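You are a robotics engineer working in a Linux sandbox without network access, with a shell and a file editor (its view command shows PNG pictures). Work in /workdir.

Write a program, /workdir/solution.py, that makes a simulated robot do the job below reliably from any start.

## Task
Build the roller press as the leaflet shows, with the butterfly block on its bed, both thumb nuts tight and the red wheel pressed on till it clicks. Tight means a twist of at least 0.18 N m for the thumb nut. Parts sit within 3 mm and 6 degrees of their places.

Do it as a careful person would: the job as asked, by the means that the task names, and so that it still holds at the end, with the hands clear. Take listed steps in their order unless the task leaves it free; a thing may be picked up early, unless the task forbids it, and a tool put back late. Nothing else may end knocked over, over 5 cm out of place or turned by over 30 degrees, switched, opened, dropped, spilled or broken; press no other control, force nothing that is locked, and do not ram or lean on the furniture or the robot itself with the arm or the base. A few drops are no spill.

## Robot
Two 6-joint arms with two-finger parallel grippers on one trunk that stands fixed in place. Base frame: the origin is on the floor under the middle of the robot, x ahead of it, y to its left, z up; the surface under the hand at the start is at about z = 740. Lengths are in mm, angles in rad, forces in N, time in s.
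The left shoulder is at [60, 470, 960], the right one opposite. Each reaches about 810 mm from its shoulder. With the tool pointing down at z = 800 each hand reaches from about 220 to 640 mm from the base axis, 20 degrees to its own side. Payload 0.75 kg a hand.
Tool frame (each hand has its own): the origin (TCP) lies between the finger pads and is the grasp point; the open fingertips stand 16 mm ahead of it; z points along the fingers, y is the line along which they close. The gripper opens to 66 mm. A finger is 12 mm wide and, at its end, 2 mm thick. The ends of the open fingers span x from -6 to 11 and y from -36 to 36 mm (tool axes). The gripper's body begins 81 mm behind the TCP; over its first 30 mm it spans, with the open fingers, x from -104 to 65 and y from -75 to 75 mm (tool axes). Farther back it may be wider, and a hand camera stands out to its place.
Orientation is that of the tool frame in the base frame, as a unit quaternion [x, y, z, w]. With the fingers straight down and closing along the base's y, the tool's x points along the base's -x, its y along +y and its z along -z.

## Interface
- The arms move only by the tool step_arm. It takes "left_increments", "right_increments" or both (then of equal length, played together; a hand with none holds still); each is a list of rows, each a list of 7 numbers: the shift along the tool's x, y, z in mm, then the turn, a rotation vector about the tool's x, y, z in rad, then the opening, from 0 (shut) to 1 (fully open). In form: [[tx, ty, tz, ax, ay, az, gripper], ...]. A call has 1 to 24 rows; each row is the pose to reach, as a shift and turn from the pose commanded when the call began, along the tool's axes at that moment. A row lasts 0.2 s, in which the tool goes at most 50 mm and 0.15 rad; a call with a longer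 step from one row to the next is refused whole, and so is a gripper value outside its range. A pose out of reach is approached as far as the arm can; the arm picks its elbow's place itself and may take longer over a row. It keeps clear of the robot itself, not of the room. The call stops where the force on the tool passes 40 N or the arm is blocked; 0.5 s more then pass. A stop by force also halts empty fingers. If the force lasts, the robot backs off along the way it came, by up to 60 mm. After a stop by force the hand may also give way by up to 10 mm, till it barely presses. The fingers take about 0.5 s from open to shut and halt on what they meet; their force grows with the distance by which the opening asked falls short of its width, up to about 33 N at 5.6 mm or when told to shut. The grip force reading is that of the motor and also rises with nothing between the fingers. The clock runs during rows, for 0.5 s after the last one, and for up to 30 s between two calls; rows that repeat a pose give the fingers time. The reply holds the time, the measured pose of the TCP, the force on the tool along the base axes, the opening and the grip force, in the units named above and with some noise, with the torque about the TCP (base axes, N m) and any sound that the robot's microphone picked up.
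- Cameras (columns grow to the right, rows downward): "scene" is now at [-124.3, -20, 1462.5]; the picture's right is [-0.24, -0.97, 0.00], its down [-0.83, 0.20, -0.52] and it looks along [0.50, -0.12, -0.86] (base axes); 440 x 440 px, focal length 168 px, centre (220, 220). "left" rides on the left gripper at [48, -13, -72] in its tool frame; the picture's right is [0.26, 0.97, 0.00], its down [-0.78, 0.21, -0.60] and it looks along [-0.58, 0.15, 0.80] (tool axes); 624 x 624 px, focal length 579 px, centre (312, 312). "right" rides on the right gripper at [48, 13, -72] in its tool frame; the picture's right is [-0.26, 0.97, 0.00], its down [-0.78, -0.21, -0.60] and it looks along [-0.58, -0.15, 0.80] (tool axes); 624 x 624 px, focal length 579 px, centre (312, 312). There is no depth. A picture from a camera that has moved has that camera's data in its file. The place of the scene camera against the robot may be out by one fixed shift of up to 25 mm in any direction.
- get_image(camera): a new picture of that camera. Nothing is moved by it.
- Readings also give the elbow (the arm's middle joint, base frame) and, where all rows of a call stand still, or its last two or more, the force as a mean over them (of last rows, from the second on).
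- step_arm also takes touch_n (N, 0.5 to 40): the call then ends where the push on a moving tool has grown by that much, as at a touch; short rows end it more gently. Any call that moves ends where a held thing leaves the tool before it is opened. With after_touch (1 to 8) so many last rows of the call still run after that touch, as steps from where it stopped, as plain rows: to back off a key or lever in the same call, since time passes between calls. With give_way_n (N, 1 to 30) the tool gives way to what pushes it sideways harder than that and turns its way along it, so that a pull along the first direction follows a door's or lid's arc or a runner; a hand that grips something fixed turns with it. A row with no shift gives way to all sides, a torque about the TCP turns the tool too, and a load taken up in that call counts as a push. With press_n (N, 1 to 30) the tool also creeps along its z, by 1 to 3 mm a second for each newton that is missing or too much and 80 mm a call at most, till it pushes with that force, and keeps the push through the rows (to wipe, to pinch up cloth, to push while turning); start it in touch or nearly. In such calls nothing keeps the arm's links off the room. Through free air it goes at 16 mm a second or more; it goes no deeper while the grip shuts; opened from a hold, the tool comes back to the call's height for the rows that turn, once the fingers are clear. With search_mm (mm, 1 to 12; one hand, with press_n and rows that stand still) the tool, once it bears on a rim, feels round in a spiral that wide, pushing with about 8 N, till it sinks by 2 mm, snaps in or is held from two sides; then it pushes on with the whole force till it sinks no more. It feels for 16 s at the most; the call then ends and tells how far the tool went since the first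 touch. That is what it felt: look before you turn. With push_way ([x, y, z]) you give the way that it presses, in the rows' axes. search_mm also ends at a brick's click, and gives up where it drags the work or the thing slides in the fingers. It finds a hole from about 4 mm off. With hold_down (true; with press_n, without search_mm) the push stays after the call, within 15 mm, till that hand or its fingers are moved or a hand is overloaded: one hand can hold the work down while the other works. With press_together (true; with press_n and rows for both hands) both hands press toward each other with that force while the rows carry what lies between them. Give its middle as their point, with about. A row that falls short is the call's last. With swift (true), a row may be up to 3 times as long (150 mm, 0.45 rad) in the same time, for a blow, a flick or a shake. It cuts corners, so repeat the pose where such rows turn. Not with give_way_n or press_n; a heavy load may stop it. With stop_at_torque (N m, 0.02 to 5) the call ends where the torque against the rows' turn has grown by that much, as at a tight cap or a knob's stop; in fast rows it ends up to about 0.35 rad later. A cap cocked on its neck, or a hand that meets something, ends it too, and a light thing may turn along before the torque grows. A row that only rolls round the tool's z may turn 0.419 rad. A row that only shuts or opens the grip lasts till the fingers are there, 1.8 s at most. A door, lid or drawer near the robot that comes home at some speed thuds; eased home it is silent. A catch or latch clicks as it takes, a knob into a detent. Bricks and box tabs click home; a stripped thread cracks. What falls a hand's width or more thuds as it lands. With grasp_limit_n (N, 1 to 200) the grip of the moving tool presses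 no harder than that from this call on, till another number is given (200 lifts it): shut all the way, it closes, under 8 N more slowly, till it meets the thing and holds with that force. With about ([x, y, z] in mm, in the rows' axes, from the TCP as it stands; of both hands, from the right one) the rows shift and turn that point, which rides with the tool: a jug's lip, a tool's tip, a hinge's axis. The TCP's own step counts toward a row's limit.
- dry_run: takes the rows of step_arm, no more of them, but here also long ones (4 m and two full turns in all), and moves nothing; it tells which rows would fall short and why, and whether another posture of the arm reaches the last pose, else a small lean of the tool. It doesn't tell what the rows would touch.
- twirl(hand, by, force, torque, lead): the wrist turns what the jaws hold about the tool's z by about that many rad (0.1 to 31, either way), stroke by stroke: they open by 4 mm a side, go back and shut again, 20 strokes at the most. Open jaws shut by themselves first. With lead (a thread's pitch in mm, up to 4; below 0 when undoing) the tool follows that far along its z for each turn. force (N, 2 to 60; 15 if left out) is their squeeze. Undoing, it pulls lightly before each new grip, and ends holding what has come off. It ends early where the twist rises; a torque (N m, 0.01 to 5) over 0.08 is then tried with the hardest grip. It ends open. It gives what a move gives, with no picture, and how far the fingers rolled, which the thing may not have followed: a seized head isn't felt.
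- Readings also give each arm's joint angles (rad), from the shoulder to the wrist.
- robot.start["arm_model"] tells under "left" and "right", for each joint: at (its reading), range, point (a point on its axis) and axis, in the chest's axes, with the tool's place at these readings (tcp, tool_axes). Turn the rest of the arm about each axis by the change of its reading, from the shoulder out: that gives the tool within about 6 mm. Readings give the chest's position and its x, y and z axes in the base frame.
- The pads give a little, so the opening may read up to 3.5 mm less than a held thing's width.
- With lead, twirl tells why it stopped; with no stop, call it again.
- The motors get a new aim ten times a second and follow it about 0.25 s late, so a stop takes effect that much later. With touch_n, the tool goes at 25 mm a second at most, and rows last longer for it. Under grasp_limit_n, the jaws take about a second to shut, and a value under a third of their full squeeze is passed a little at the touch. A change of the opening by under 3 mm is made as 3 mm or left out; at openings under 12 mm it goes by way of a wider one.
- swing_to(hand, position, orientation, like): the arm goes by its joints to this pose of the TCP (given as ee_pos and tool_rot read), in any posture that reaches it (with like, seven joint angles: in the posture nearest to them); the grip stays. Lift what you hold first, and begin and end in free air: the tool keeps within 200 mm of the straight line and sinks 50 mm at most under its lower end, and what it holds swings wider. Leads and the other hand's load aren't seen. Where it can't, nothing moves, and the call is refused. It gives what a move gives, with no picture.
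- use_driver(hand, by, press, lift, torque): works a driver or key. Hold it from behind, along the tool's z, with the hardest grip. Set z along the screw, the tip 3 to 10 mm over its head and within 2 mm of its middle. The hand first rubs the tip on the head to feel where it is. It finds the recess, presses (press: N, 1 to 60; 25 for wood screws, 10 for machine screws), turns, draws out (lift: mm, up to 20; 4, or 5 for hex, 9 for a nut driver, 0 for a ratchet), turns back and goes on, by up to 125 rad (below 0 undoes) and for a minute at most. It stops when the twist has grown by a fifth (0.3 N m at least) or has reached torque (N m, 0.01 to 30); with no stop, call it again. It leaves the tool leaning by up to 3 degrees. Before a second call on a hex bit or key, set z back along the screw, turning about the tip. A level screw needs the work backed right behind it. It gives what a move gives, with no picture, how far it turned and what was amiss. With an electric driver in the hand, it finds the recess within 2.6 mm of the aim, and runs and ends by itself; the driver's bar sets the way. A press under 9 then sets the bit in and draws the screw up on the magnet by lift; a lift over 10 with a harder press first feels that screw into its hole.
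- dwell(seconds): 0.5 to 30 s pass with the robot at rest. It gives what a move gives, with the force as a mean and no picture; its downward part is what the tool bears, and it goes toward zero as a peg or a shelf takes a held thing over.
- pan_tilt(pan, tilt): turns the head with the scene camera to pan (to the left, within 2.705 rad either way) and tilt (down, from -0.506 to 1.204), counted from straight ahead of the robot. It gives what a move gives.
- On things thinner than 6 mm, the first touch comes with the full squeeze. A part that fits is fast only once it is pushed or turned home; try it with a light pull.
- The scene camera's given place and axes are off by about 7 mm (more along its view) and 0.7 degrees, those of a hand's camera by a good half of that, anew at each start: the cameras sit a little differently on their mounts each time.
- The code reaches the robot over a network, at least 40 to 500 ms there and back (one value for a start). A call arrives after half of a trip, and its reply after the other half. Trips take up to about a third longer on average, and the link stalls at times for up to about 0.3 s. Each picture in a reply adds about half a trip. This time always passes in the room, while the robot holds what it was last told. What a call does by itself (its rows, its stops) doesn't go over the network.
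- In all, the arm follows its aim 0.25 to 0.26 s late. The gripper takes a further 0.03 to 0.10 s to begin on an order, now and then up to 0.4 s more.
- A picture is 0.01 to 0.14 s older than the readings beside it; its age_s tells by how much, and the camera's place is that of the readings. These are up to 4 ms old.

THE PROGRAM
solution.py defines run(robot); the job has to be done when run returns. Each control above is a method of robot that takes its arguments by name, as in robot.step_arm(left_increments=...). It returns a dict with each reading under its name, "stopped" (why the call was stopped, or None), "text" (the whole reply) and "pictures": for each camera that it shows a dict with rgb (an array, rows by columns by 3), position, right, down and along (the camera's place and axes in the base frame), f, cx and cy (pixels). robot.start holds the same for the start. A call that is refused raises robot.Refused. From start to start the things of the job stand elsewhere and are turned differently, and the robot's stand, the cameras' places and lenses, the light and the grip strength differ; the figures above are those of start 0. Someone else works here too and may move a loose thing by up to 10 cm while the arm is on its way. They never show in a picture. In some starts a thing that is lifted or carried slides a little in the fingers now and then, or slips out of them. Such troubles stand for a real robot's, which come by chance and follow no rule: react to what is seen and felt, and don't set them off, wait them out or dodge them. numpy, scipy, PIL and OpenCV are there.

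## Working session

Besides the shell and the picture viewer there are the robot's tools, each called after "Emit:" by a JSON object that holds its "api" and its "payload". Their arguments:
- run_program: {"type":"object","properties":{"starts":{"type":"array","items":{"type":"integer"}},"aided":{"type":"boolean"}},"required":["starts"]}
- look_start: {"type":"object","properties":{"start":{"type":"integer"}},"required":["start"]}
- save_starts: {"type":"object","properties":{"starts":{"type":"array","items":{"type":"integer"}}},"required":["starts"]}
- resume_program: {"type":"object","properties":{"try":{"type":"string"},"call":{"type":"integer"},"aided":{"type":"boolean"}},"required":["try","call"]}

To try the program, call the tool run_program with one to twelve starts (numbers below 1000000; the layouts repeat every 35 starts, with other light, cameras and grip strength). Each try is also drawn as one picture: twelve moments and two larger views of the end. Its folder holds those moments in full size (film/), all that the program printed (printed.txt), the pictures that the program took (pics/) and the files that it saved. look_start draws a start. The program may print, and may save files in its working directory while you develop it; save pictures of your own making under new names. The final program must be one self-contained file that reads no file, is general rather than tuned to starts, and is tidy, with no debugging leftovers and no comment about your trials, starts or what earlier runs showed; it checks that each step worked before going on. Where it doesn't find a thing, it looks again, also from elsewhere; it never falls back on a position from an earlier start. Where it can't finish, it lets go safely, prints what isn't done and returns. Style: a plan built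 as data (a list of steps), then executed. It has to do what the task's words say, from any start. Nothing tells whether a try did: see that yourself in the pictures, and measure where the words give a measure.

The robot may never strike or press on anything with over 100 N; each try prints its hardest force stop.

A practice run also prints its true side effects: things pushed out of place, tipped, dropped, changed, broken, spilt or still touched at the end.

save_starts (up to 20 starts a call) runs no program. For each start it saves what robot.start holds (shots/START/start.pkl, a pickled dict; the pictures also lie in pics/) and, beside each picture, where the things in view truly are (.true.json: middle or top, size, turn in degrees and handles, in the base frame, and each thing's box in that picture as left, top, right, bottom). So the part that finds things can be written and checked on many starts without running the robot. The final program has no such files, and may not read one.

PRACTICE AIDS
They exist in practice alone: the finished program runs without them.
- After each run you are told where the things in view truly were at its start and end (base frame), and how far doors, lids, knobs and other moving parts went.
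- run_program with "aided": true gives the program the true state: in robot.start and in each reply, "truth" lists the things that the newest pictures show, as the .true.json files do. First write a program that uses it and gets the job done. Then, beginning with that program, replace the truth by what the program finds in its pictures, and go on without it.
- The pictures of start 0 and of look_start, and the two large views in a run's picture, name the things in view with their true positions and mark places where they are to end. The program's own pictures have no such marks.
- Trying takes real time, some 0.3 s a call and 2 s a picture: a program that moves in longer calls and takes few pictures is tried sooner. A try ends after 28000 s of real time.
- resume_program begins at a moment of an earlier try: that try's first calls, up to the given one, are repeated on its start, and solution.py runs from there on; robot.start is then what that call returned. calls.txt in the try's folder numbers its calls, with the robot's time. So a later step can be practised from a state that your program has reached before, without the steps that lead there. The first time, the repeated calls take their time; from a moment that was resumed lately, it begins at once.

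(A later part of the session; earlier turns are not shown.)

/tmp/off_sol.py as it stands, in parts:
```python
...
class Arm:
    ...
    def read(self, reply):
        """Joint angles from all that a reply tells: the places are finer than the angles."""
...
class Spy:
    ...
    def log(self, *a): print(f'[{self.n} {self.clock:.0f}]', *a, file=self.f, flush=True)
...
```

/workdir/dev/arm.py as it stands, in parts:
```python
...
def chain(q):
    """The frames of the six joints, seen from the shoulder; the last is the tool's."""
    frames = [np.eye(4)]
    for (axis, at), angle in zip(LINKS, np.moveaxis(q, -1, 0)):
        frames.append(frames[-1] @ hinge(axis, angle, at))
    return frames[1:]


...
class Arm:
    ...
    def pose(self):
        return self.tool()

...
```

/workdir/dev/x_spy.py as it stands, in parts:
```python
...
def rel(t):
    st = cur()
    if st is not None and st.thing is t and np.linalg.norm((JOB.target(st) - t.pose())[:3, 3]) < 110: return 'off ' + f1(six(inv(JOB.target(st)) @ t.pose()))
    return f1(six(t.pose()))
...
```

```bash
cd /workdir/dev && cat > /tmp/dr.py <<'EOF'
import glob, re, numpy as np
for d in sorted(glob.glob('../runs/034_start*')):
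    L = open(d + '/log.txt').read().split('\n')
    idx = [i for i, l in enumerate(L) if 'DRAG' in l or 'SITED' in l]
    for i, j in zip(idx, idx[1:]):
        if 'DRAG' not in L[i]: continue
        v = [float(x) for x in re.findall(r'-?\d+\.\d', L[i].split('DRAG')[1])]
        e = [float(x) for x in re.findall(r'-?\d+\.\d', L[j].split(']')[1])][:6]
        if len(v) < 12: continue
        took = [l for l in L[i:j] if 'took' in l]; rel = [l for l in L[i:j] if 'release' in l]; tk = [l for l in L[i:j] if '] take' in l]
        if not took or not rel: print(d[8:], 'no release'); continue
        w0, w1 = float(took[0].split('took')[1].split()[0]), float(rel[0].split(' w ')[1])
        r = [float(x) for x in re.findall(r'-?\d+\.\d', rel[0].split('[')[2])][:6]
        wrap = lambda a: (a + 180) % 360 - 180
        if len(r) < 6: continue
        print(d[8:].ljust(13), tk[0].split('take')[1][:20], f'from {v[0]:.0f} {v[1]:.0f} to {v[6]:.0f} {v[7]:.0f} {v[11]:.0f} turn {wrap(v[11]-v[5]):.0f} | believed {wrap(r[5]-v[5]):.0f} dw {w1-w0:.1f} lagyaw {wrap(r[5]-e[5]):.0f} err {e[0]-v[6]:.0f} {e[1]-v[7]:.0f} | end {e[0]:.0f} {e[1]:.0f} {e[5]:.0f}', 'T' * sum('TROUBLE' in l for l in L[i:j]))
EOF
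python3 - < /tmp/dr.py; for s in 100 126; do echo == $s; grep -E "   push|blocked|snap" ../runs/034_start$s/log.txt | grep -v TROUBLE | tail -22 | cut -c1-150; done
```

```text
034_start100   right base lean 0 w from 489 -114 to 339 -133 81 turn -29 | believed -29 dw 0.0 lagyaw -0 err 5 3 | end 344 -130 81 
034_start100   right base lean 0 w from 343 -129 to 339 -92 81 turn -0 | believed -1 dw 1.0 lagyaw 5 err 1 -7 | end 340 -100 75 
034_start105   right base lean 10  from 553 -72 to 375 -81 -99 turn 82 | believed 11 dw 8.2 lagyaw 5 err 43 -5 | end 417 -86 -176 
034_start105   right base lean 0 w from 417 -86 to 375 -80 -99 turn 77 | believed 45 dw 8.9 lagyaw 8 err 36 -4 | end 411 -84 -140 
034_start105   right base lean 0 w from 411 -84 to 375 -80 -99 turn 40 | believed 40 dw 0.9 lagyaw -7 err 3 5 | end 378 -75 -92 
034_start105   right base lean 0 w from 378 -75 to 375 -80 -99 turn -7 | believed -7 dw 0.0 lagyaw -0 err -2 -1 | end 373 -81 -98 
034_start107   left base lean 20 w from 448 5 to 319 -23 90 turn -88 | believed -22 dw -13.4 lagyaw -13 err 34 -20 | end 353 -43 169 T
034_start107   left base lean 20 w from 353 -43 to 320 -24 90 turn -79 | believed -67 dw -13.4 lagyaw -8 err 34 -11 | end 354 -35 110 T
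034_start110   right base lean 0 w from 536 -116 to 334 -47 -90 turn -74 | believed -74 dw 0.1 lagyaw 1 err 2 3 | end 336 -44 -91 
034_start112   right base lean 10  from 508 -40 to 345 -42 99 turn -95 | believed -46 dw 9.8 lagyaw -9 err 15 -6 | end 360 -48 158 
034_start112   right base lean 10  from 360 -48 to 334 -34 99 turn -59 | believed -61 dw 1.3 lagyaw 12 err -1 -13 | end 333 -47 86 
034_start117   right base lean 10  from 454 -36 to 316 -22 90 turn 61 | believed 62 dw 1.8 lagyaw -16 err -2 -15 | end 314 -38 106 
034_start117   right base lean 0 w from 314 -38 to 316 -22 90 turn -16 | believed -14 dw 8.4 lagyaw -7 err -8 -19 | end 308 -42 100 
034_start124   right base lean 10  from 515 -44 to 321 -25 -90 turn -138 | believed -73 dw 8.4 lagyaw -3 err 30 -29 | end 351 -54 -23 
034_start124   right base lean 0 w from 351 -54 to 321 -24 -90 turn -67 | believed -67 dw 5.8 lagyaw 0 err -2 -7 | end 320 -31 -89 
034_start126   right base lean 10  from 499 -61 to 332 -27 99 turn 133 | believed 24 dw 8.2 lagyaw 5 err 22 5 | end 354 -23 -15 
034_start126   right base lean 10  from 354 -23 to 332 -27 99 turn 114 | believed 60 dw 8.2 lagyaw 5 err 20 1 | end 353 -26 40 
034_start126   right base lean 10  from 353 -26 to 332 -27 99 turn 59 | believed 17 dw 8.2 lagyaw 5 err 17 -9 | end 349 -36 52 
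034_start126   right base lean 10  from 349 -36 to 332 -28 99 turn 47 | believed 25 dw 9.6 lagyaw 8 err 16 -20 | end 348 -47 69 
034_start137   right base lean 20  from 522 -38 to 360 -22 160 turn -96 | believed -39 dw 8.4 lagyaw -5 err 3 0 | end 363 -22 -138 
034_start137   right base lean 0 w from 363 -22 to 343 -33 99 turn -123 | believed -37 dw 9.7 lagyaw -9 err 10 10 | end 353 -23 -166 
034_start137   right base lean 0 w from 353 -23 to 343 -33 99 turn -94 | believed -30 dw 8.2 lagyaw -6 err 12 13 | end 355 -20 170 
034_start137   right base lean 0 w from 355 -20 to 343 -34 99 turn -71 | believed -29 dw 9.9 lagyaw -10 err 7 18 | end 350 -16 150 
034_start137   right base lean 0 w from 350 -16 to 343 -34 99 turn -51 | believed -26 dw 8.2 lagyaw -6 err 1 26 | end 344 -8 130 
034_start137   right base lean 0 w from 344 -8 to 343 -34 99 turn -31 | believed -30 dw 7.0 lagyaw -3 err -2 6 | end 341 -28 103 
034_start148   right base lean 10  from 531 -40 to 443 -22 -111 turn 92 | believed 92 dw 7.8 lagyaw 3 err 6 2 | end 449 -20 -114 
034_start148   right base lean 10  from 449 -20 to 414 -2 -81 turn 33 | believed 34 dw 0.2 lagyaw -3 err -6 6 | end 407 4 -77 
034_start148   right base lean 0 w from 406 5 to 402 -81 -90 turn -13 | believed -5 dw 5.0 lagyaw 1 err 0 88 | end 402 8 -83 
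034_start90    right base lean 0 w from 391 -162 to 305 -94 -90 turn 68 | believed 60 dw 8.7 lagyaw 8 err 89 -66 | end 394 -161 -106 
034_start90    right base lean 0 w from 394 -161 to 305 -95 -90 turn 16 | believed 16 dw 0.4 lagyaw -2 err 1 -6 | end 306 -101 -88 
034_start96    left base lean 20 w from 467 -56 to 305 -42 90 turn -74 | believed -13 dw -13.4 lagyaw -10 err 0 -47 | end 305 -89 162 T
034_start96    right base lean 0 w from 305 -89 to 305 -43 90 turn -72 | believed -73 dw 5.1 lagyaw 2 err -0 -0 | end 304 -43 86 
== 100
[1197 1988]    push l F -2.4 -1.9 -0.8 at 48.3 72.1 13.4 179.2 -1.2 -75.4 w 0.0 r F 3.5 -2.0 -1.4 at -161.7 -16.5 121.4 -177.7 -2.1 -79.5 w 65.9
[1283 2114]    push l F 1.6 -1.4 -3.9 at -2.2 3.4 8.5 -159.8 -41.9 167.0 w 48.3 r F 1.1 -1.1 6.1 at -91.3 0.4 68.6 -179.9 -9.1 -0.4 w 49.6
[1284 2116]    push l F 7.8 -0.0 -4.5 at -2.8 3.6 9.6 -160.5 -42.0 167.4 w 48.3 r F -1.6 1.1 8.1 at -91.3 0.3 68.5 -179.9 -9.1 -0.4 w 49.6
[1285 2118]    push l F 14.9 2.2 -3.9 at -3.3 3.4 10.3 -160.7 -42.0 167.5 w 48.3 r F -13.6 3.3 10.0 at -91.2 0.4 68.5 -179.8 -9.2 -0.5 w 49.6
[1286 2119]    push l F 16.4 -3.1 -7.2 at -3.5 3.2 10.9 -160.6 -42.1 167.0 w 48.3 r F -17.1 3.6 15.2 at -91.1 0.5 68.7 -179.8 -9.3 -0.4 w 49.6
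[1287 2121]    push l F 18.7 -4.8 -7.9 at -3.7 3.7 11.2 -161.1 -42.3 167.4 w 48.3 r F -22.5 3.0 11.6 at -90.2 0.5 68.3 180.0 -9.5 -0.4 w 49.6
[1288 2122] step_arm {} STOP:stopped in row 3 (left hand): the arm was blocked; the commanded pose is now the measured one stops so far: 1|stopped in 
[1289 2123]    push l F 1.4 0.8 -5.3 at -1.9 3.5 11.1 -161.2 -42.3 167.4 w 48.3 r F 2.7 -1.3 -6.5 at -89.9 0.6 68.1 179.8 -9.6 -0.1 w 49.6
[1330 2194]    push l F 3.7 -6.8 -4.7 at -2.3 1.4 1.3 161.7 38.8 -11.7 w 48.3 r F -2.8 0.2 5.3 at -117.1 0.3 69.6 179.7 20.3 179.4 w 49.6
[1331 2196]    push l F 12.4 -6.4 -7.4 at -3.6 1.0 2.8 161.9 39.1 -11.7 w 48.3 r F -15.4 1.5 14.8 at -116.9 0.2 69.6 179.7 20.4 179.3 w 49.6
[1332 2197] step_arm {} STOP:stopped in row 3 (left hand): the arm was blocked; the commanded pose is now the measured one heard: snap|stops so far: 2
[1333 2198]    push l F -0.9 -1.4 -7.0 at -2.9 0.8 3.6 162.1 39.1 -11.8 w 48.3 r F 1.8 -0.1 -10.9 at -116.0 0.3 68.8 -180.0 20.6 179.5 w 49.6
== 126
[1337 2229]    push l F 2.5 -1.7 -3.9 at 0.1 1.6 0.9 162.5 30.7 -10.5 w 48.5 r F 4.4 -0.8 5.0 at -118.5 0.2 69.1 -179.9 30.1 -179.9 w 49.6
[1338 2231]    push l F 6.5 -1.6 -5.8 at -1.6 2.4 1.4 162.7 30.8 -10.6 w 48.5 r F 2.4 -1.1 4.9 at -118.7 0.5 69.1 -179.9 29.9 -179.6 w 49.6
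[1339 2232]    push l F 11.4 -0.2 -6.0 at -2.2 2.2 2.4 163.1 31.0 -10.1 w 48.5 r F -6.1 1.4 3.5 at -118.4 0.4 68.9 -179.7 29.9 -179.6 w 49.6
[1340 2234]    push l F 15.5 -2.9 -7.1 at -3.4 1.9 3.5 162.9 31.1 -10.4 w 48.5 r F -12.9 0.9 8.8 at -118.4 0.3 69.1 -179.7 30.0 -179.6 w 49.6
[1341 2235] step_arm {} STOP:stopped in row 4 (left hand): the arm was blocked; the commanded pose is now the measured one heard: snap|stops so far: 1
[1342 2236]    push l F -1.6 -1.0 -7.6 at -3.5 2.0 4.2 163.4 31.3 -9.6 w 48.5 r F 0.7 0.6 -8.9 at -118.3 0.4 68.7 -179.6 29.9 -179.8 w 49.6
```

```bash
cd /workdir/dev && cat > /tmp/t.py <<'EOF'
import re, numpy as np
from arm import *
def show(run, which):
    d = '../runs/' + run
    L = open(d + '/log.txt').read().split('\n')
    n = lambda l: int(l[1:].split()[0])
    tk = [n(l) for l in L if 'took' in l]; rel = [n(l) for l in L if '] release' in l]
    drags = [l for l in L if 'DRAG' in l]
    M = np.loadtxt(d + '/motors.txt')
    for w in which:
        a = min(k for k in tk if k > n(drags[w])); b = min(k for k in rel if k > a)
        print(run, drags[w][:110])
        for m in M[(M[:, 0] >= a) & (M[:, 0] <= b)]:
            T = pose((60, 470 if m[1] else -470, 960)) @ chain(m[2:8])[-1]
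            print(f'  {m[0]:.0f} at {T[0,3]:.0f} {T[1,3]:.0f} {T[2,3]:.1f} yaw {np.degrees(np.arctan2(T[1,1],T[0,1])):.0f} w {m[26]} F {m[20]:.0f} {m[21]:.0f} {m[22]:.0f} Tz {m[25]:.2f} lag5 {1000*(m[13]-m[7]):.0f}')
show('034_start126', [0, 2]); show('031_start77', [0]); show('034_start148', [2])
EOF
python3 - < /tmp/t.py
```

```text
034_start126 [87 194] DRAG 499.2 -60.6 741.8 0.0 0.0 -34.0 to 332.1 -27.2 741.8 0.0 0.0 99.0 27
  95 at 465 -109 769.6 yaw 61 w 13.3 F 3 3 -0 Tz 0.03 lag5 0
  96 at 458 -110 769.8 yaw 59 w 13.3 F 13 11 -7 Tz -0.18 lag5 -8
  97 at 446 -111 770.0 yaw 58 w 13.7 F 12 6 -10 Tz -0.34 lag5 -31
  98 at 444 -110 770.1 yaw 59 w 13.7 F 10 4 -11 Tz -0.26 lag5 -46
  99 at 426 -100 770.3 yaw 61 w 14.8 F 10 3 -7 Tz -0.34 lag5 -33
  100 at 411 -96 770.6 yaw 60 w 14.8 F 11 7 -10 Tz -0.32 lag5 -24
  101 at 400 -94 771.2 yaw 60 w 14.8 F 10 7 -10 Tz -0.40 lag5 -16
  102 at 387 -92 771.4 yaw 60 w 14.8 F 10 8 -11 Tz -0.42 lag5 -29
  103 at 373 -89 772.0 yaw 60 w 14.8 F 11 7 -10 Tz -0.39 lag5 -34
  104 at 362 -87 772.4 yaw 60 w 14.8 F 10 6 -10 Tz -0.28 lag5 -28
  105 at 349 -84 772.6 yaw 60 w 14.8 F 10 6 -10 Tz -0.34 lag5 -27
  106 at 334 -79 772.9 yaw 60 w 15.2 F 11 5 -6 Tz -0.33 lag5 -31
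  107 at 323 -77 773.1 yaw 60 w 14.8 F 12 3 -4 Tz -0.43 lag5 -28
  108 at 322 -76 773.1 yaw 66 w 16.6 F 8 6 -4 Tz -0.64 lag5 -66
  109 at 320 -75 773.1 yaw 80 w 20.7 F 6 6 -2 Tz -0.85 lag5 -84
  110 at 323 -76 773.1 yaw 89 w 20.7 F 8 8 -4 Tz -0.76 lag5 -77
  111 at 331 -79 773.5 yaw 98 w 20.7 F 3 4 -6 Tz -0.58 lag5 -74
  112 at 336 -78 772.9 yaw 107 w 21.5 F -3 3 5 Tz -0.90 lag5 -108
034_start126 [151 336] DRAG 352.7 -25.6 742.1 -0.0 0.0 39.8 to 332.2 -27.1 742.1 0.0 0.0 99.0 8
  161 at 311 28 770.8 yaw 134 w 13.3 F 2 2 -1 Tz 0.06 lag5 -1
  162 at 306 20 770.7 yaw 140 w 13.7 F 6 11 -3 Tz -0.39 lag5 -55
  163 at 299 11 770.8 yaw 153 w 15.5 F 6 10 -2 Tz -0.54 lag5 -61
  164 at 299 11 771.0 yaw 160 w 17.0 F -0 3 -4 Tz -0.62 lag5 -72
  165 at 298 9 770.4 yaw 167 w 18.9 F -3 -7 1 Tz -0.64 lag5 -73
  166 at 298 10 770.7 yaw 173 w 21.5 F -6 -11 1 Tz -0.74 lag5 -79
031_start77 [78 194] DRAG 508.4 -40.8 742.0 0.0 0.0 -165.7 to 334.2 -34.7 742.0 0.0 0.0 -81.0 22
  86 at 521 -110 767.6 yaw 108 w 13.3 F 8 6 2 Tz -0.02 lag5 -2
  87 at 513 -115 767.7 yaw 107 w 13.3 F 15 10 -8 Tz -0.29 lag5 -16
  88 at 502 -120 768.0 yaw 106 w 13.6 F 14 8 -10 Tz -0.45 lag5 -38
  89 at 487 -118 768.2 yaw 107 w 13.9 F 14 6 -8 Tz -0.53 lag5 -46
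  90 at 468 -111 768.6 yaw 108 w 13.9 F 12 3 -6 Tz -0.43 lag5 -41
  91 at 454 -107 768.6 yaw 109 w 13.9 F 12 4 -8 Tz -0.41 lag5 -36
  92 at 440 -107 769.2 yaw 108 w 14.3 F 12 7 -11 Tz -0.47 lag5 -39
  93 at 427 -108 769.4 yaw 109 w 14.3 F 11 7 -10 Tz -0.44 lag5 -32
  94 at 415 -109 769.8 yaw 108 w 14.3 F 12 6 -10 Tz -0.49 lag5 -41
  95 at 402 -110 770.1 yaw 108 w 14.3 F 11 5 -9 Tz -0.46 lag5 -43
  96 at 391 -110 770.7 yaw 109 w 14.3 F 10 4 -8 Tz -0.40 lag5 -34
  97 at 377 -108 770.9 yaw 108 w 14.3 F 10 6 -8 Tz -0.44 lag5 -35
  98 at 361 -106 771.3 yaw 108 w 14.6 F 11 5 -5 Tz -0.41 lag5 -41
  99 at 354 -105 771.5 yaw 110 w 14.6 F 10 5 -4 Tz -0.58 lag5 -58
  100 at 355 -99 770.8 yaw 120 w 16.4 F -5 -11 8 Tz -0.61 lag5 -72
  101 at 362 -90 770.2 yaw 130 w 17.1 F -7 -11 9 Tz -0.71 lag5 -78
  102 at 372 -84 769.6 yaw 139 w 17.1 F -7 -6 9 Tz -0.70 lag5 -77
  103 at 381 -79 769.4 yaw 148 w 17.7 F -10 -8 8 Tz -0.65 lag5 -75
  104 at 389 -74 769.4 yaw 157 w 17.7 F -10 -9 6 Tz -0.67 lag5 -71
  105 at 394 -68 769.1 yaw 165 w 18.3 F -8 -10 10 Tz -0.82 lag5 -88
  106 at 399 -56 769.0 yaw 175 w 18.3 F -5 -11 8 Tz -0.74 lag5 -81
  107 at 400 -47 769.4 yaw -176 w 18.6 F -2 -7 7 Tz -0.75 lag5 -79
  108 at 399 -37 769.3 yaw -168 w 18.6 F -3 -11 6 Tz -0.80 lag5 -84
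  109 at 399 -37 769.4 yaw -168 w 18.6 F -1 -10 11 Tz -0.88 lag5 -89
  110 at 399 -37 769.3 yaw -168 w 18.6 F -1 -12 14 Tz -0.86 lag5 -93
  111 at 399 -37 769.3 yaw -168 w 18.9 F -2 -18 17 Tz -0.85 lag5 -94
  112 at 399 -37 768.5 yaw -166 w 19.2 F -4 -19 18 Tz -0.78 lag5 -77
034_start148 [325 581] DRAG 406.5 4.9 742.0 -0.0 0.0 -76.9 to 401.9 -80.7 742.0 0.0 0.0 -90.0 8
  335 at 347 -13 770.8 yaw 13 w 13.4 F 0 -0 0 Tz -0.03 lag5 0
  336 at 346 -8 770.6 yaw 8 w 14.0 F -2 -5 4 Tz 0.57 lag5 70
  337 at 342 -4 771.1 yaw -2 w 15.6 F 4 4 -10 Tz 0.60 lag5 63
  338 at 342 -4 771.3 yaw -7 w 16.8 F 7 13 -11 Tz 0.77 lag5 85
  339 at 341 -4 772.3 yaw -11 w 18.4 F 10 17 -10 Tz 0.94 lag5 106
  340 at 340 -5 772.5 yaw -12 w 18.4 F -4 -5 -0 Tz 0.69 lag5 53
```

```bash
cd /workdir/dev && for s in 110 90; do echo == $s; grep -B7 -A4 "pose is out of reach" ../runs/034_start$s/log.txt | cut -c1-150; done; echo == 126; grep -B14 -A8 "no bearing is to be seen" ../runs/034_start126/log.txt | cut -c1-150; cat scout.py
```

```text
== 110
[382 789]   see l base e77 p70 s24 u4 | bed r e62 p100 s84 u13 off -0.6 0.2 0.3 -0.1 1.0 0.4
[382 789] DONE bed rest off -0.6 0.2 0.3 -0.2 0.9 0.4
[382 789] CHECKPOINT bed rest cpu 120
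[382 789] STEP 6 bed rest
[382 789] take left bed rest lean 22 w 12 582.6 108.8 744.9 -3.5 1.3 89.2
[385 796]   exam bed rest e59 p100 s100 u1 578.3 110.5 745.1 -0.3 0.5 90.0
[387 799]   see l bed r e48 p100 s100 u2 578.1 110.7 746.0 -0.2 0.4 90.0
[387 799] TROUBLE a pose is out of reach
[388 801] release [] F 6.2 -4.3 -3.1 w 22.1
[392 808] STEP 6 bed rest
[392 808] take left bed rest lean 30 w 12 578.1 110.7 746.0 -0.2 0.4 90.0
[396 819]   exam bed rest e58 p96 s86 u6 578.2 110.0 746.4 -0.2 0.6 90.0
== 90
[419 883]    adv ['off 4.1 1.3 15.3 0.4 -1.1 -0.5'] F -2.2 3.5 7.4 w 11.0
[420 883]   see r base e73 p78 s47 u1 | bed r e52 p99 s56 u21 off 8.9 -2.1 14.1 -0.9 -5.8 0.1
[421 883]   see l base e86 p70 s15 u7 | bed r e48 p96 s48 u29 off 10.7 -1.4 15.1 -1.4 -5.0 0.9
[421 883]   not in bed rest 0.0 0.0 0.0
[423 889]    bring 23 ['off -0.3 0.4 23.6 0.2 0.0 0.2'] F -6.5 11.0 -0.8 w 11.0
[424 889]   see r base e75 p79 s49 u1 | bed r e77 p98 s56 u2 off -0.1 0.7 22.5 0.7 -0.4 0.5
[425 889]   see l base e89 p72 s13 u1 | bed r e57 p94 s48 u2 off -0.2 0.7 22.5 0.6 -0.5 0.7
[425 889] TROUBLE a pose is out of reach
[426 892] STEP 5 bed rest
[430 900]   see l bed r e50 p94 s47 u1 off -58.5 45.9 12.7 0.3 0.0 -172.2
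[431 903] release ['off -57.3 47.5 -9.6 -0.2 0.1 -172.5'] F 2.4 -1.7 4.8 w 11.0
[436 910]   exam bed rest e58 p100 s100 u1 off -58.0 47.3 -10.8 -0.2 -0.4 -172.5
== 126
[319 646]   see l base e81 p96 s67 u1 | cheek e69 p100 s64 u0 | beari e67 p96 s54 u5 off -0.4 1.2 68.4 2.9 -0.4 -0.6
[320 646]   see r base e86 p100 s14 u1 | cheek e74 p85 s40 u4 | beari e71 p99 s73 u12 off -0.4 0.3 68.5 1.3 -0.1 -0.1
[320 646]   ENTERED bearing 0.0 0.0 0.0
[321 651]    bring -0.5 ['off -0.9 -0.6 0.4 -0.1 0.1 -0.0'] F 1.4 1.2 2.5 w 20.7
[322 651]   see l base e80 p98 s60 u1 | cheek e67 p85 s76 u1 | beari e72 p82 s18 u8 off 0.7 -0.5 0.5 -0.2 -1.5 1.1
[323 651]   see r base e84 p95 s7 u5 | cheek e84 p92 s51 u8 | beari e60 p100 s31 u12 off 0.0 -1.0 0.2 -0.7 -0.3 0.3
[323 651] release ['off 0.0 -1.0 0.2 -0.7 -0.3 0.3'] F 1.4 1.2 2.5 w 20.7
[328 658]   see l base e83 p96 s63 u1 | cheek e77 p99 s74 u2 | beari e69 p92 s49 u3 off 0.2 -2.1 -0.4 -0.6 -1.0 -0.9
[329 658]   SHOVED bearing 0.34->0.66
[329 658]   see r base e83 p100 s18 u3 | cheek e85 p99 s72 u15 | beari e66 p100 s43 u1 off 0.5 2.1 -1.5 2.0 -0.9 -0.2
[329 658] DONE bearing off 0.5 2.1 -1.5 2.0 -0.9 -0.2
[329 658] CHECKPOINT bearing cpu 143
[329 658] STEP 3 bearing
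[356 707] FORGET bearing 303.4 189.6 754.9
[404 798] TROUBLE no bearing is to be seen
[405 800] STEP 3 bearing
[423 831] take left bearing lean 21 w 21 304.8 190.1 746.4 0.6 -0.4 53.6
[425 837]   exam bearing e66 p76 s100 u4 304.8 190.1 746.5 0.4 0.0 53.7
[427 840]   see l beari e66 p80 s100 u4 304.8 190.0 746.4 0.2 0.2 53.8
[429 842]    adv -0.9 0.5 1.7
[431 845]   took 20.7 1.5 -0.3 -1.0 0.1 -0.2 -0.2
[433 846]   see l beari e76 p86 s83 u0 306.2 190.2 768.1 0.0 -0.1 -126.2
[439 863]   see l beari e74 p94 s83 u0 off -0.6 -2.0 89.0 -0.2 -0.0 -0.1
from layout import *
from body import *

BEARINGS = np.arange(-60, 61, 15)


class Scout:
    """Takes the arms about safely and finds things with their cameras."""

    def __init__(self, robot):
        self.robot, self.body = robot, Body(robot)
        self.belief = self.body.belief
        self.world, self.head = World(self.belief, self.body.arms), Head(self.belief, robot.start)
        self.dice, self.intent = np.random.default_rng(0), []
        self.lenses = {arm: Picture(robot.start["pictures"][arm.name], arm, []) for arm in self.body.arms}

    def look(self, eye):
        return self.world.picture(self.robot.get_image(camera=eye.name)["pictures"][eye.name], eye)

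    def held(self, arm):
        return [thing for thing in self.world.things if thing.carrier is arm]

    def room(self, arm, also=()):
        return room_in(self.world, *self.held(arm), also=arm_solids(self.body.other(arm)) + list(also))

    def travel(self, arm, q):
        """Takes an arm to a posture by a clear path. False if there is none."""
        paths = route(arm, q, self.room(arm), self.held(arm))
        for path, speed in zip(paths or (), (18, 32, 14)):
            if len(path):
                self.body.follow(arm, path, speed)
        return paths is not None

    def go(self, arm, q):
        """Takes an arm to a posture; the other arm makes way if need be, unless its hand is busy."""
        if np.isnan(q).any():
            raise Trouble(f"a pose is out of the {arm.name} arm's reach")
        other = self.body.other(arm)
        busy = other.opening < OPEN
        stays = busy or Room(arm_solids(other)).gap(movers(arm, q, self.held(arm)), 70) >= 70
        if not (stays and self.travel(arm, q) or not busy and self.park(other) and self.travel(arm, q)):
            raise Trouble(f"no clear path for the {arm.name} arm")

    def park(self, arm):
        return abs(arm.q - parked(arm)).max() < 0.1 or self.travel(arm, parked(arm))

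    def sight(self, arm, camera, points, blockers):
        """Which points an arm's camera would show from a pose."""
        back = inv(camera)
        fingers = [(solid, T, 2) for solid, T in hand_solids(inv(arm.lens.value), arm.width)[:2]]
        return self.lenses[arm].shows(apply(back, points), fingers + [(solid, back @ T, 1) for solid, T in blockers])

    def visit(self, arm, choices, also=()):
        """Takes an arm to the first of some postures that is clear, also of the solids given. False if none is."""
        room = self.room(arm, also)
        for q in choices:
            if room.gap(movers(arm, q, self.held(arm)), 25) >= 25 and self.travel(arm, q):
                self.body.relax(arm)
                return True
        return False

    def face(self, arm, focus, subjects, also=(), bearings=BEARINGS, slopes=(25, 35, 45, 55), distances=(230, 280, 330, 390),
             along=(0, 0, 0)):
        """Turns an arm's camera on the focus from where it best shows the subjects' edges near there, best along a given line."""
        q, cameras = views(arm, focus, bearings, slopes, distances)
        standing = [(thing.shape, thing.pose()) for thing in self.world.real() if thing.carrier not in self.body.arms]
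        blockers = [(shape, T) for shape, T in standing if np.linalg.norm(apply(T, shape.middle) - focus) < 200]
        blockers += [(ROBOT_PLATE, np.eye(4)), *also]
        worth = np.array([1 / np.linalg.norm(camera[:3, 3] - focus) for camera in cameras]) * np.exp(-0.3 * abs(q - arm.q).max(1))
        worth *= [0.3 + (camera[:3, 2] @ along) ** 2 for camera in cameras]
        for shape, T in subjects:
            points = apply(T, shape.probes)
            points = points[np.argsort(np.linalg.norm(points - focus, axis=1))[:300]][::4]
            others = [(solid, P) for solid, P in blockers if not np.allclose(P, T)]
            worth *= [self.sight(arm, camera, points, others).mean() + 0.02 for camera in cameras]
        return self.visit(arm, q[np.argsort(-worth)], also)

    def study(self, eye, kinds=PARTS):
        """Takes a picture, checks the known things against it and seeks those that are missing."""
        picture = self.look(eye)
        self.world.review(picture)
        for kind in kinds:
            if sum(thing.credit > 0.6 for thing in self.world.of(kind)) < kind.count:
                self.world.search(picture, kind)

    def get_bearings(self):
        """Finds the base and its surroundings, and learns from it how the arms and cameras truly sit."""
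        for arm in self.body.arms:
            self.body.regain(arm)
            self.body.follow(arm, [parked(arm)])
            self.world.match_fingers(self.look(arm))
        self.study(self.head, (LEAFLET, BASE, BOARD))
        base = self.find(BASE)
        base.lay_flat()
        for arm in self.body.arms:
            for bearing in (-35, 0, 35):
                if self.face(arm, base.middle(), [(base.shape, base.pose())], bearings=(bearing - 10, bearing, bearing + 10),
                             slopes=(40, 50, 60), distances=(300, 360)):
                    self.study(arm, (BOARD,))
            self.park(arm)

    def sweep(self, kinds, done, near=None, most=24):
        """Looks over the table from one place after another, first near a point if given, till done() holds."""
        if done():
            return True
        x, y = self.world.middle()
        grid = np.array([(a, b, TABLE + 15) for a in np.arange(x - 170, x + 330, 40) for b in np.arange(y - 520, y + 460, 40)])
        grid = grid[[self.world.on_table(point) for point in grid]]
        need = np.where(grid[:, 0] < x + 160, 1, 0.3)
        if near is not None:
            need = 0.02 * need + np.exp(-(np.linalg.norm(grid - near, axis=1) / 90) ** 2)
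        options = []
        for arm in self.body.arms:
            for focus in self.dice.permutation(grid)[::5]:
                for q, camera in zip(*views(arm, focus, (-30, 0, 30), (50, 65, 80), (320,))):
                    close = np.linalg.norm(grid - camera[:3, 3], axis=1) < 430
                    options.append((arm, q, close & self.sight(arm, camera, grid, [])))
        for _ in range(most):
            if done():
                return True
            options.sort(key=lambda option: -(option[2] @ need) * np.exp(-0.15 * abs(option[1] - option[0].q).max()))
            while options and not self.visit(options[0][0], [options[0][1]]):
                options.pop(0)
            if options:
                arm, _, shown = options.pop(0)
                self.study(arm, kinds)
                known = [(thing.shape, thing.pose()) for thing in self.world.real() if not thing.kind.fixed]
                camera = arm.camera()
                screens = [(solid, T) for solid, T in known if solid.radius > 22]
                clear = self.sight(arm, camera, grid, screens) | np.any([solid.distance(apply(inv(T), grid)) < 5 for solid, T in known], axis=0)
                need *= np.where(shown, np.where(clear, 0.3, 0.7), 1)
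        return done()

    def loose(self, kind, credit=0.25):
        return [thing for thing in self.world.of(kind) if thing.carrier is None and thing.credit > credit]

    def recount(self):
        """Looks round the places where things have gone missing."""
        for kind, near in list(self.world.missed.items()):
            if kind in PARTS:
                self.sweep([kind], lambda: sum(thing.credit > 0.5 for thing in self.world.of(kind)) == kind.count, near, 10)
        self.world.missed = {}

    def find(self, kind):
        """A loose thing of a kind; if none is known, it is looked for."""
        if not self.sweep([kind], lambda: self.loose(kind)):
            self.world.fallen.add(kind)
            raise Trouble(f"no {kind.name} is to be seen")
        return self.loose(kind)[0]

    def survey(self):
        kinds = (*PARTS, BOARD)
        self.sweep(kinds, lambda: all(len(self.loose(kind, 0.4)) == kind.count for kind in kinds), most=20)
        self.world.missed = {}
        self.world.stands = [apply(thing.pose(), thing.shape.corners) for thing in self.world.real()
                             if thing.kind in (CHEEK, REST, DRIVE, ROLLER, WHEEL, BED, BRIDGE)]
```

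```bash
cd /workdir/dev && grep -H SURVEY ../runs/034_start*/log.txt | cut -c9-150; grep -n FORGET ../runs/034_start126/log.txt | cut -c1-100 | head -20; cat world.py
```

```text
034_start100/log.txt:[66 147] SURVEY []
034_start105/log.txt:[57 124] SURVEY []
034_start107/log.txt:[87 206] SURVEY [('bearing', 1), ('bed rest', 1)]
034_start110/log.txt:[60 153] SURVEY []
034_start112/log.txt:[69 150] SURVEY []
034_start117/log.txt:[60 135] SURVEY []
034_start124/log.txt:[57 134] SURVEY []
034_start126/log.txt:[87 194] SURVEY [('thumb nut', 1), ('bearing', 1), ('bed rest', 1)]
034_start137/log.txt:[57 137] SURVEY []
034_start148/log.txt:[63 140] SURVEY []
034_start90/log.txt:[82 201] SURVEY []
034_start96/log.txt:[67 161] SURVEY []
1:[48 108] FORGET bed 456.7 -223.8 773.6
2:[48 108] FORGET pressure block 399.1 -202.7 764.4
3:[54 125] FORGET bed rest 419.7 -244.7 775.4
126:[356 707] FORGET bearing 303.4 189.6 754.9
204:[526 996] FORGET bed rest 473.4 147.2 853.3
473:[903 1574] FORGET thumb nut 357.8 -303.5 753.4
from sight import *
from arm import *

TABLE = 740.0
SHOVE = spread(6, 4)
PERCHES = (0, 20, 69, 116)
ROBOT_PLATE = Solid([box(-400, 188, -900, 900, 600, 850)], 25)
FINGER = Solid(finger_pieces(), 2.5)
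PALMS = {"left": Solid(palm_pieces(-1)), "right": Solid(palm_pieces(1)), "either": Solid(palm_pieces(-1, 1))}
FOREARM = Solid([prism(circle(38, n=8), 2, -20, 320)])
UPPER_ARM = Solid([np.vstack([box(-30, 30, -45, 45, 0, 10), box(-30, 90, -45, 45, 290, 335)])])


def hand_solids(tool, opening, name="either"):
    side = pose((0, opening / 2, 0))
    return [(FINGER, tool @ side), (FINGER, tool @ np.diag([1.0, -1, 1, 1]) @ side), (PALMS[name], tool)]


def arm_solids(arm, q=None):
    frames = arm.frames(arm.q if q is None else q)
    return hand_solids(frames[-1] @ arm.slack.value, arm.width, arm.name) + [(FOREARM, frames[2]), (UPPER_ARM, frames[1])]


def upright_cov(T, mm, degrees):
    """A doubt given along the room's axes, in the axes of the pose T."""
    A = adjoint(pose(R=T[:3, :3].T))
    return A @ np.diag(spread(mm, degrees) ** 2) @ A.T


def grip_cov(T, mm, degrees):
    """A doubt given about the fingers' pads, in the axes of a thing that has the pose T in the hand."""
    A = adjoint(inv(T) @ PAD)
    return A @ np.diag(spread(mm, degrees) ** 2) @ A.T


class Thing:
    """A thing whose pose is known relative to what carries it: the table, a hand or the base."""

    def __init__(self, kind, belief, T, cov):
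        self.kind, self.shape, self.belief = kind, kind.shape, belief
        self.carrier, self.place = None, belief.add(T, cov)
        self.credit, self.perch, self.way_out, self.give = 0.0, 0, np.array(UP), SHOVE
        self.width = self.opening = OPEN

    def pose(self):
        return self.place.value if self.carrier is None else self.carrier.pose() @ self.place.value

    def middle(self):
        return apply(self.pose(), self.shape.middle)

    def doubt(self):
        J = np.zeros((6, len(self.belief.cov))) if self.carrier is None else self.carrier.doubt()
        J[:, self.place.at] += adjoint(self.pose())
        return J

    def relative(self, frame):
        """How this thing moves against another thing or a hand with each unknown, in its own axes."""
        return adjoint(inv(self.pose())) @ (self.doubt() - (0 if frame is None else frame.doubt()))

    def hand_to(self, carrier):
        T = self.pose()
        self.belief.rebase(self.place, self.relative(carrier))
        self.carrier, self.give, self.perch = carrier, SHOVE, 0
        self.place.value = T if carrier is None else inv(carrier.pose()) @ T

    def turn(self, twin):
        """Counts the thing as turned in a way that leaves it looking the same."""
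        J = np.zeros((6, len(self.belief.cov)))
        J[:, self.place.at] = adjoint(inv(twin))
        self.belief.rebase(self.place, J)
        self.place.value = self.place.value @ twin

    def unsettle(self, mm, degrees):
        self.belief.loosen(self.place, upright_cov(self.pose(), mm, degrees))

    def slide(self, mm, degrees):
        """Adds doubt as to how a thing sits between the fingers."""
        self.belief.loosen(self.place, grip_cov(self.place.value, (mm, 0.4, mm), (0.6, degrees, 0.6)))

    def pin(self, frame, local, sigma):
        """Takes in that the thing has this pose in the frame, give or take sigma along its own axes."""
        error = untwist(inv(self.pose()) @ (local if frame is None else frame.pose() @ local))
        self.belief.impose(self.relative(frame), error, sigma)

    def lay_flat(self):
        T = self.pose()
        level = pose((*T[:2, 3], TABLE + 2 * (self.kind is BASE)), rot("z", yaw_of(T)))
        self.pin(None, level, spread((1e3, 1e3, 0.3), (0.05, 0.05, 1e3)))


class World:
    """The things on the table, as the pictures show them."""

    def __init__(self, belief, arms):
        self.belief, self.arms, self.things = belief, arms, []
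        self.missed, self.fallen, self.stands, self.snags = {}, set(), [], []

    def of(self, kind):
        """The things of a kind, the best attested first."""
        return sorted((thing for thing in self.things if thing.kind is kind), key=lambda thing: -thing.credit)[:kind.count]

    def real(self):
        return [thing for thing in self.things if thing in self.of(thing.kind)]

    def picture(self, data, eye):
        back = inv(eye.camera())
        covers = [(ROBOT_PLATE, back, 0)]
        for arm in self.arms:
            J = adjoint(inv(arm.tool())) @ (arm.doubt() - eye.camera_doubt(eye.q))
            unsure = min(np.sqrt(np.trace((J @ self.belief.cov @ J.T)[:3, :3])), 10)
            covers += [(solid, back @ T, 0.5 + unsure) for solid, T in arm_solids(arm)[:2 if arm is eye else 5]]
        return Picture(data, eye, covers)

    def blockers(self, picture, but=None):
        back = inv(picture.pose())
        others = [thing for thing in self.real() if thing is not but and thing.kind is not BOARD and thing.credit > 0.3]
        return picture.covers + [(thing.shape, back @ thing.pose(), 0.15) for thing in others]

    def sight_doubt(self, picture, thing):
        J = adjoint(inv(thing.pose())) @ (thing.doubt() - picture.eye.camera_doubt(picture.q))
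        return J, J @ self.belief.cov @ J.T

    def fit(self, picture, thing, more=0):
        cov = self.sight_doubt(picture, thing)[1] + 3 * self.floor(picture, thing) + more
        known = thing.carrier is not None or thing.credit > 1
        return picture.fit(thing.shape, inv(picture.pose()) @ thing.pose(), cov, self.blockers(picture, thing), known=known)

    def learn(self, picture, thing, fit):
        J = self.sight_doubt(picture, thing)[0]
        trusted = thing.kind is BASE or thing.credit > 0.55 and not thing.kind.fixed
        self.belief.measure(J, fit.pull, fit.information, self.floor(picture, thing), None if trusted else thing.place)

    def floor(self, picture, thing):
        """How finely a pose can be told from a picture at best."""
        ray = apply(inv(thing.pose()), picture.pose()[:3, 3]) - thing.shape.middle
        mm = 0.25 * np.linalg.norm(ray) / picture.f + 2 * thing.kind.fixed
        cov = np.diag(spread(mm, 0.05 + 30 * mm / thing.shape.radius) ** 2)
        depth = 0 if thing.kind is BASE else 0.02 if thing.carrier in self.arms else 0.005
        cov[:3, :3] += np.outer(ray, ray) * max(0.15 / thing.shape.radius, depth) ** 2
        A = adjoint(pose(thing.shape.middle))
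        return A @ cov @ A.T

    def match(self, picture, thing):
        """Fits a thing to a picture, also where it has shifted, and learns from the fit if it is a good one."""
        fit = self.fit(picture, thing)
        if fit and fit.share > (0.12 if thing.shape.radius > 70 else 0.3) and (fit.quality < 0.65 or fit.surprise > 25):
            if thing.carrier is picture.eye:
                fit = self.fit_slid(picture, thing, fit) or fit
            elif thing.carrier not in self.arms:
                fit = self.fit_shoved(picture, thing, fit) or fit
        if fit and thing.kind is BASE and thing.credit > 1 and fit.share > 0.25 and fit.edges < 0.3:
            fit = self.retrieve(picture, thing) or fit
        if fit and fit.good:
            self.learn(picture, thing, fit)
        return fit

    def fit_shoved(self, picture, thing, fit):
        """A clearly better fit, if there is one, of a thing that may have been shoved a little."""
        wide = self.fit(picture, thing, np.diag(thing.give ** 2))
        if wide is None or wide.verdict < max(fit.verdict + 0.12, 0.15):
            return None
        self.belief.loosen(thing.place, thing.give)
        return wide

    def retrieve(self, picture, base):
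        """A good fit, if there is one, of the base round about where it was, after it has been pushed far."""
        C, before, doubt = picture.pose(), base.pose(), ((9, 9, 0), (0, 0, 6))
        ray, near = apply(inv(C) @ before, BASE.patch), (0, -22, 22)
        guesses = [before @ pose((x, y, 0), rot("z", 0.6 * a)) for x, y, a in itertools.product(near, repeat=3)]
        finds = [C @ fit.T for fit in contenders(picture, BASE, [ray / ray[2]], picture.covers)]
        guesses += [pose((*T[:2, 3], before[2, 3]), rot("z", yaw_of(T))) for T in finds if T[:3, 0] @ before[:3, 0] > 0]

        def trial(T):
            base.place.value = T
            fit = self.fit(picture, base, upright_cov(T, *doubt))
            return fit.edges if fit and fit.good and fit.share > 0.15 else 0

        if trial(max(guesses, key=trial)) < 0.5:
            base.place.value = before
            return None
        base.unsettle(*doubt)
        return self.fit(picture, base)

    def trace(self, pictures, thing, poses):
        """Moves a thing to the one of some poses at which the pictures show it, if there is one."""
        doubt, before = spread(2, 2.5), thing.pose()

        def trial(T):
            thing.place.value = inv(thing.carrier.pose()) @ T
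            fits = [self.fit(picture, thing, np.diag(doubt ** 2)) for picture in pictures]
            return sum(fit.verdict * min(fit.share, 0.5) for fit in fits if fit and fit.quality > 0.5)

        trial(max([before, *poses], key=trial))
        self.belief.loosen(thing.place, doubt)

    def fit_slid(self, picture, thing, fit):
        """A clearly better fit, if there is one, of a thing that may have swung or slid between the fingers."""
        tool, hold, blockers = thing.carrier.tool(), thing.place.value, self.blockers(picture, thing)
        hand, cov = inv(picture.pose()) @ tool, self.sight_doubt(picture, thing)[1] + self.floor(picture, thing)
        guesses = [shifted(hold, -by * tool[2, :3] * (1, 0, 1)) for by in (0, 5, 10, 15)]
        guesses += [PAD @ pose(R=rot("y", angle)) @ inv(PAD) @ hold for angle in (-40, -25, -12, 12, 25, 40)]
        fits = [picture.fit(thing.shape, hand @ T, cov + grip_cov(T, (3, 0.5, 3), (0.5, 5, 0.5)), blockers, known=True) for T in guesses]
        best = max(filter(None, fits), key=lambda fit: fit.quality * min(fit.share, 0.5), default=None)
        if best is None or best.quality < max(0.48, fit.verdict + 0.6):
            return None
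        change = untwist(inv(hand @ PAD) @ best.T @ inv(hold) @ PAD) * (1, 0, 1, 0, 1, 0)
        thing.place.value = PAD @ twist(change) @ inv(PAD) @ hold
        thing.slide(2, 3)
        return self.fit(picture, thing)

    def match_fingers(self, picture):
        """Learns from the hand's own fingertips how its camera sits. False if they are not made out."""
        arm, floor = picture.eye, np.diag(spread(0.15, 0.2) ** 2)
        tips = Shape(mirrored([finger_pieces()[0] + (0, arm.width / 2, 0)], 1), ["black"], step=1)
        J = adjoint(inv(arm.tool())) @ (arm.doubt() - arm.camera_doubt(arm.q))
        cov, T = J @ self.belief.cov @ J.T + floor, inv(arm.lens.value)
        fits = [picture.fit(tips, T, cov, [], shifted(T, by)) for by in [(0, 0, 0), *4 * np.eye(3), *-4 * np.eye(3)]]
        fit = max(filter(None, fits), key=lambda fit: fit.edges, default=None)
        if fit is None or fit.edges < 0.6:
            return False
        self.belief.measure(J, fit.pull, fit.information, floor)
        return True

    def examine(self, picture, thing):
        """Fits a loose thing, and tries whether it lies in another way than was thought."""
        fit = self.match(picture, thing)
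        doubtful = fit and fit.share > 0.6 and (thing.kind.notched or fit.quality < (0.7 if thing.kind.rocks else 0.4))
        if doubtful and thing.credit <= 1 and not thing.kind.fixed:
            fit = self.challenge(picture, thing, fit)
        if fit and fit.good and thing.kind is WHEEL:
            self.find_hole(picture, thing)
        return fit

    def find_hole(self, picture, wheel):
        """Tells the wheel's two faces apart: the middle of the one with the hole stands out against the rest of it."""
        T, rings = inv(picture.pose()) @ wheel.pose(), np.vstack([circle(radius, n=16) for radius in (1.7, 3.4, 8, 11)])
        facing, plane = unit(inv(T)[:3, 3])[0], np.insert(rings, 2, 1, axis=1)
        points = apply(T, flat(rings, 0, 9 * np.sign(facing)))
        if abs(facing) > 0.15 and picture.shows(points, self.blockers(picture, wheel)).all():
            x, y = picture.pixels(points).round().astype(int).T
            tones = picture.tones[y, x]
            inner, outer = np.linalg.norm((tones - plane @ np.linalg.pinv(plane[32:]) @ tones[32:]).reshape(2, -1), axis=1)
            if outer < 45 and (inner > 3 * outer) == (facing > 0):
                wheel.turn(pose(R=rot("z", 180)))

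    def review(self, picture):
        """Checks the loose things against a picture and forgets those that have gone."""
        for thing in sorted(self.things, key=lambda thing: -thing.credit * thing.shape.radius):
            if thing.carrier is None:
                fit = self.examine(picture, thing)
                if fit and fit.share > 0.35 and thing.credit <= 1:
                    thing.credit = min(thing.credit + fit.share * fit.verdict, 1)
                if thing.credit < 0:
                    self.forget(thing)
                elif any(other.credit >= thing.credit for other in self.rivals(thing.kind, thing.pose()) if other is not thing):
                    self.things.remove(thing)

    def rivals(self, kind, T):
        return [thing for thing in self.things if thing.kind.fixed == kind.fixed and clash(thing, kind, T)]

    def forget(self, thing):
        self.things.remove(thing)
        self.missed[thing.kind] = np.append(thing.middle()[:2], TABLE)
        if thing.carrier is not None:
            self.fallen.add(thing.kind)

    def middle(self):
        """The middle of the work area, between the two boards."""
        marks = [board.middle()[:2] - (0, np.copysign(280, board.middle()[1])) for board in self.of(BOARD)]
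        marks = marks or [base.middle()[:2] for base in self.of(BASE)] or [self.arms[0].shoulder[:2, 3] * (1, 0) + (400, 0)]
        return np.mean(marks, axis=0)

    def overhang(self, T):
        """How far the base, in this pose, sticks out over the table's front edge."""
        return self.middle()[0] - 200 - apply(T, BASE.shape.corners)[:, 0].min()

    def on_table(self, point):
        behind = [apply(inv(leaflet.pose()), point) for leaflet in self.of(LEAFLET)]
        return 200 < point[0] < 950 and abs(point[1]) < 750 and not any(x > -10 and abs(y) < 220 for x, y, _ in behind)

    def search(self, picture, kind):
        """Looks all over a picture for things of a kind that are not known yet; for a fallen one also on the press."""
        C, blockers, fallen = picture.pose(), self.blockers(picture), kind in self.fallen
        press = [(thing.shape, inv(thing.pose())) for thing in self.things if thing.credit > 1]

        def wanted(ray):
            point = meets(C, ray, perch + kind.height)
            borne = not perch or any(shape.distance(apply(back, [point - (0, 0, kind.height)]))[0] < 8 for shape, back in press)
            return borne and self.on_table(point) and picture.shows(apply(inv(C), [point]), [(solid, T, 2) for solid, T, _ in blockers])[0]

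        for perch in PERCHES if fallen else (0,):
            reach = np.linalg.norm(meets(C, np.array([0, 0, 1]), perch + kind.height) - C[:3, 3])
            rays = itertools.islice(picture.blobs(kind.paint, kind.girth * picture.f / reach, wanted), 3 if perch else 8)
            for fit in contenders(picture, kind, rays, blockers, fallen, perch):
                if fit.share > 0.45 and fit.quality > 0.5 and self.on_table(apply(C @ fit.T, kind.shape.middle)):
                    self.adopt(picture, kind, fit)

    def challenge(self, picture, thing, fit):
        """Tries whether a loose thing lies in quite another way than was thought; gives the better fit."""
        kind, ray = thing.kind, apply(inv(picture.pose()) @ thing.pose(), thing.kind.patch)
        for rival in contenders(picture, kind, [ray / ray[2]], self.blockers(picture, thing), kind in self.fallen, thing.perch)[:1]:
            unlike = min(shape_gap(thing.shape, rival.T @ twin, fit.T) for twin in kind.twins) > 0.22
            if unlike and rival.quality > 0.5 and rival.verdict > weighed(picture, kind, fit).verdict + 0.04:
                self.settle(picture, thing, rival)
                return rival
        return fit

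    def settle(self, picture, thing, fit):
        """Forgets where a thing was, and takes it to rest on the table or its perch as the fit has it."""
        T = picture.pose() @ fit.T
        rest = shifted(T, (0, 0, TABLE + fit.perch + thing.kind.rise(T) - apply(T, thing.shape.middle)[2]))
        thing.carrier, thing.place.value, thing.perch = None, rest, fit.perch
        self.belief.loosen(thing.place, upright_cov(T, (60, 60, 5), 20), keep=0)
        fit.pull = fit.information @ untwist(inv(rest) @ T)
        thing.credit = 0.0
        self.learn(picture, thing, fit)
        thing.credit = fit.share * fit.verdict
        if thing.kind is BOARD:
            thing.lay_flat()

    def adopt(self, picture, kind, fit):
        """Takes a find for a thing, unless a better one fills that space."""
        T, credit = picture.pose() @ fit.T, fit.share * fit.verdict
        rivals = self.rivals(kind, T)
        if any(thing.credit >= credit for thing in rivals):
            return
        thing = Thing(kind, self.belief, T, np.zeros(6))
        self.settle(picture, thing, fit)
        self.things = [other for other in self.things if other not in rivals] + [thing]
        if kind is WHEEL:
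            self.find_hole(picture, thing)


def meets(camera, ray, height):
    """Where a camera's ray comes down to a height over the table."""
    way = camera[:3, :3] @ ray
    return camera[:3, 3] + way * (TABLE + height - camera[2, 3]) / min(way[2], -0.05)


def contenders(picture, kind, rays, blockers, fallen=False, perch=0):
    """The fits of a kind that rests on the table, or on a perch so far above it, near these rays; the best first."""
    C, shape, stances, guesses, fits = picture.pose(), kind.shape, kind.tumbles if fallen else kind.stances, [], []
    for ray in rays:
        patches = [apply(T, kind.patch) for T in stances]
        poses = inv(C) @ [shifted(T, meets(C, ray, perch + patch[2]) - patch) for T, patch in zip(stances, patches)]
        guesses += picture.scan(shape, poses, [1 if T[2, 2] > 0.8 or fallen else 0.85 for T in stances], 5 + 9 * fallen)
    guesses = [T for score, T in sorted(guesses, key=lambda guess: -guess[0])[:4 + 3 * kind.count + 9 * fallen] if score > 0.12]
    guesses += [T @ pose(R=rot("z", 180)) for T in guesses[:2] if not (kind.same_turned or kind.fixed or kind is NUT)]
    for T in guesses:
        middle = apply(T, shape.middle)
        T = shifted(C @ T, meets(C, middle, perch + kind.rise(C @ T)) - apply(C, middle))
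        cov = upright_cov(T, 4 + shape.radius / 25, (8, 8, 8) if kind.rocks or fallen else (2.5, 2.5, 6))
        fit = picture.fit(shape, inv(C) @ T, cov, blockers)
        if fit:
            fit.perch = perch
            fits.append(weighed(picture, kind, fit))
    return sorted(fits, key=lambda fit: -fit.share * fit.verdict)


def weighed(picture, kind, fit):
    """Corrects the verdict on a notched part, which has much the same outline either way up, by the edges within it."""
    if kind.notched:
        fit.verdict += 0.04 * ((picture.pose() @ fit.T)[2, 2] > 0.8) - picture.stray_edges(kind.shape, fit.T) / 2000
    return fit


def clash(thing, kind, T):
    """Whether a thing of this kind at T would stand in much the same place as the thing."""
    A = inv(thing.pose()) @ T
    if kind.fixed:
        return kind is thing.kind and np.linalg.norm(A[:2, 3]) < 260
    inside = [(a.distance(apply(M, b.spots)) < 2).mean() for a, b, M in ((thing.shape, kind.shape, A), (kind.shape, thing.shape, inv(A)))]
    return max(inside) > 0.25
```

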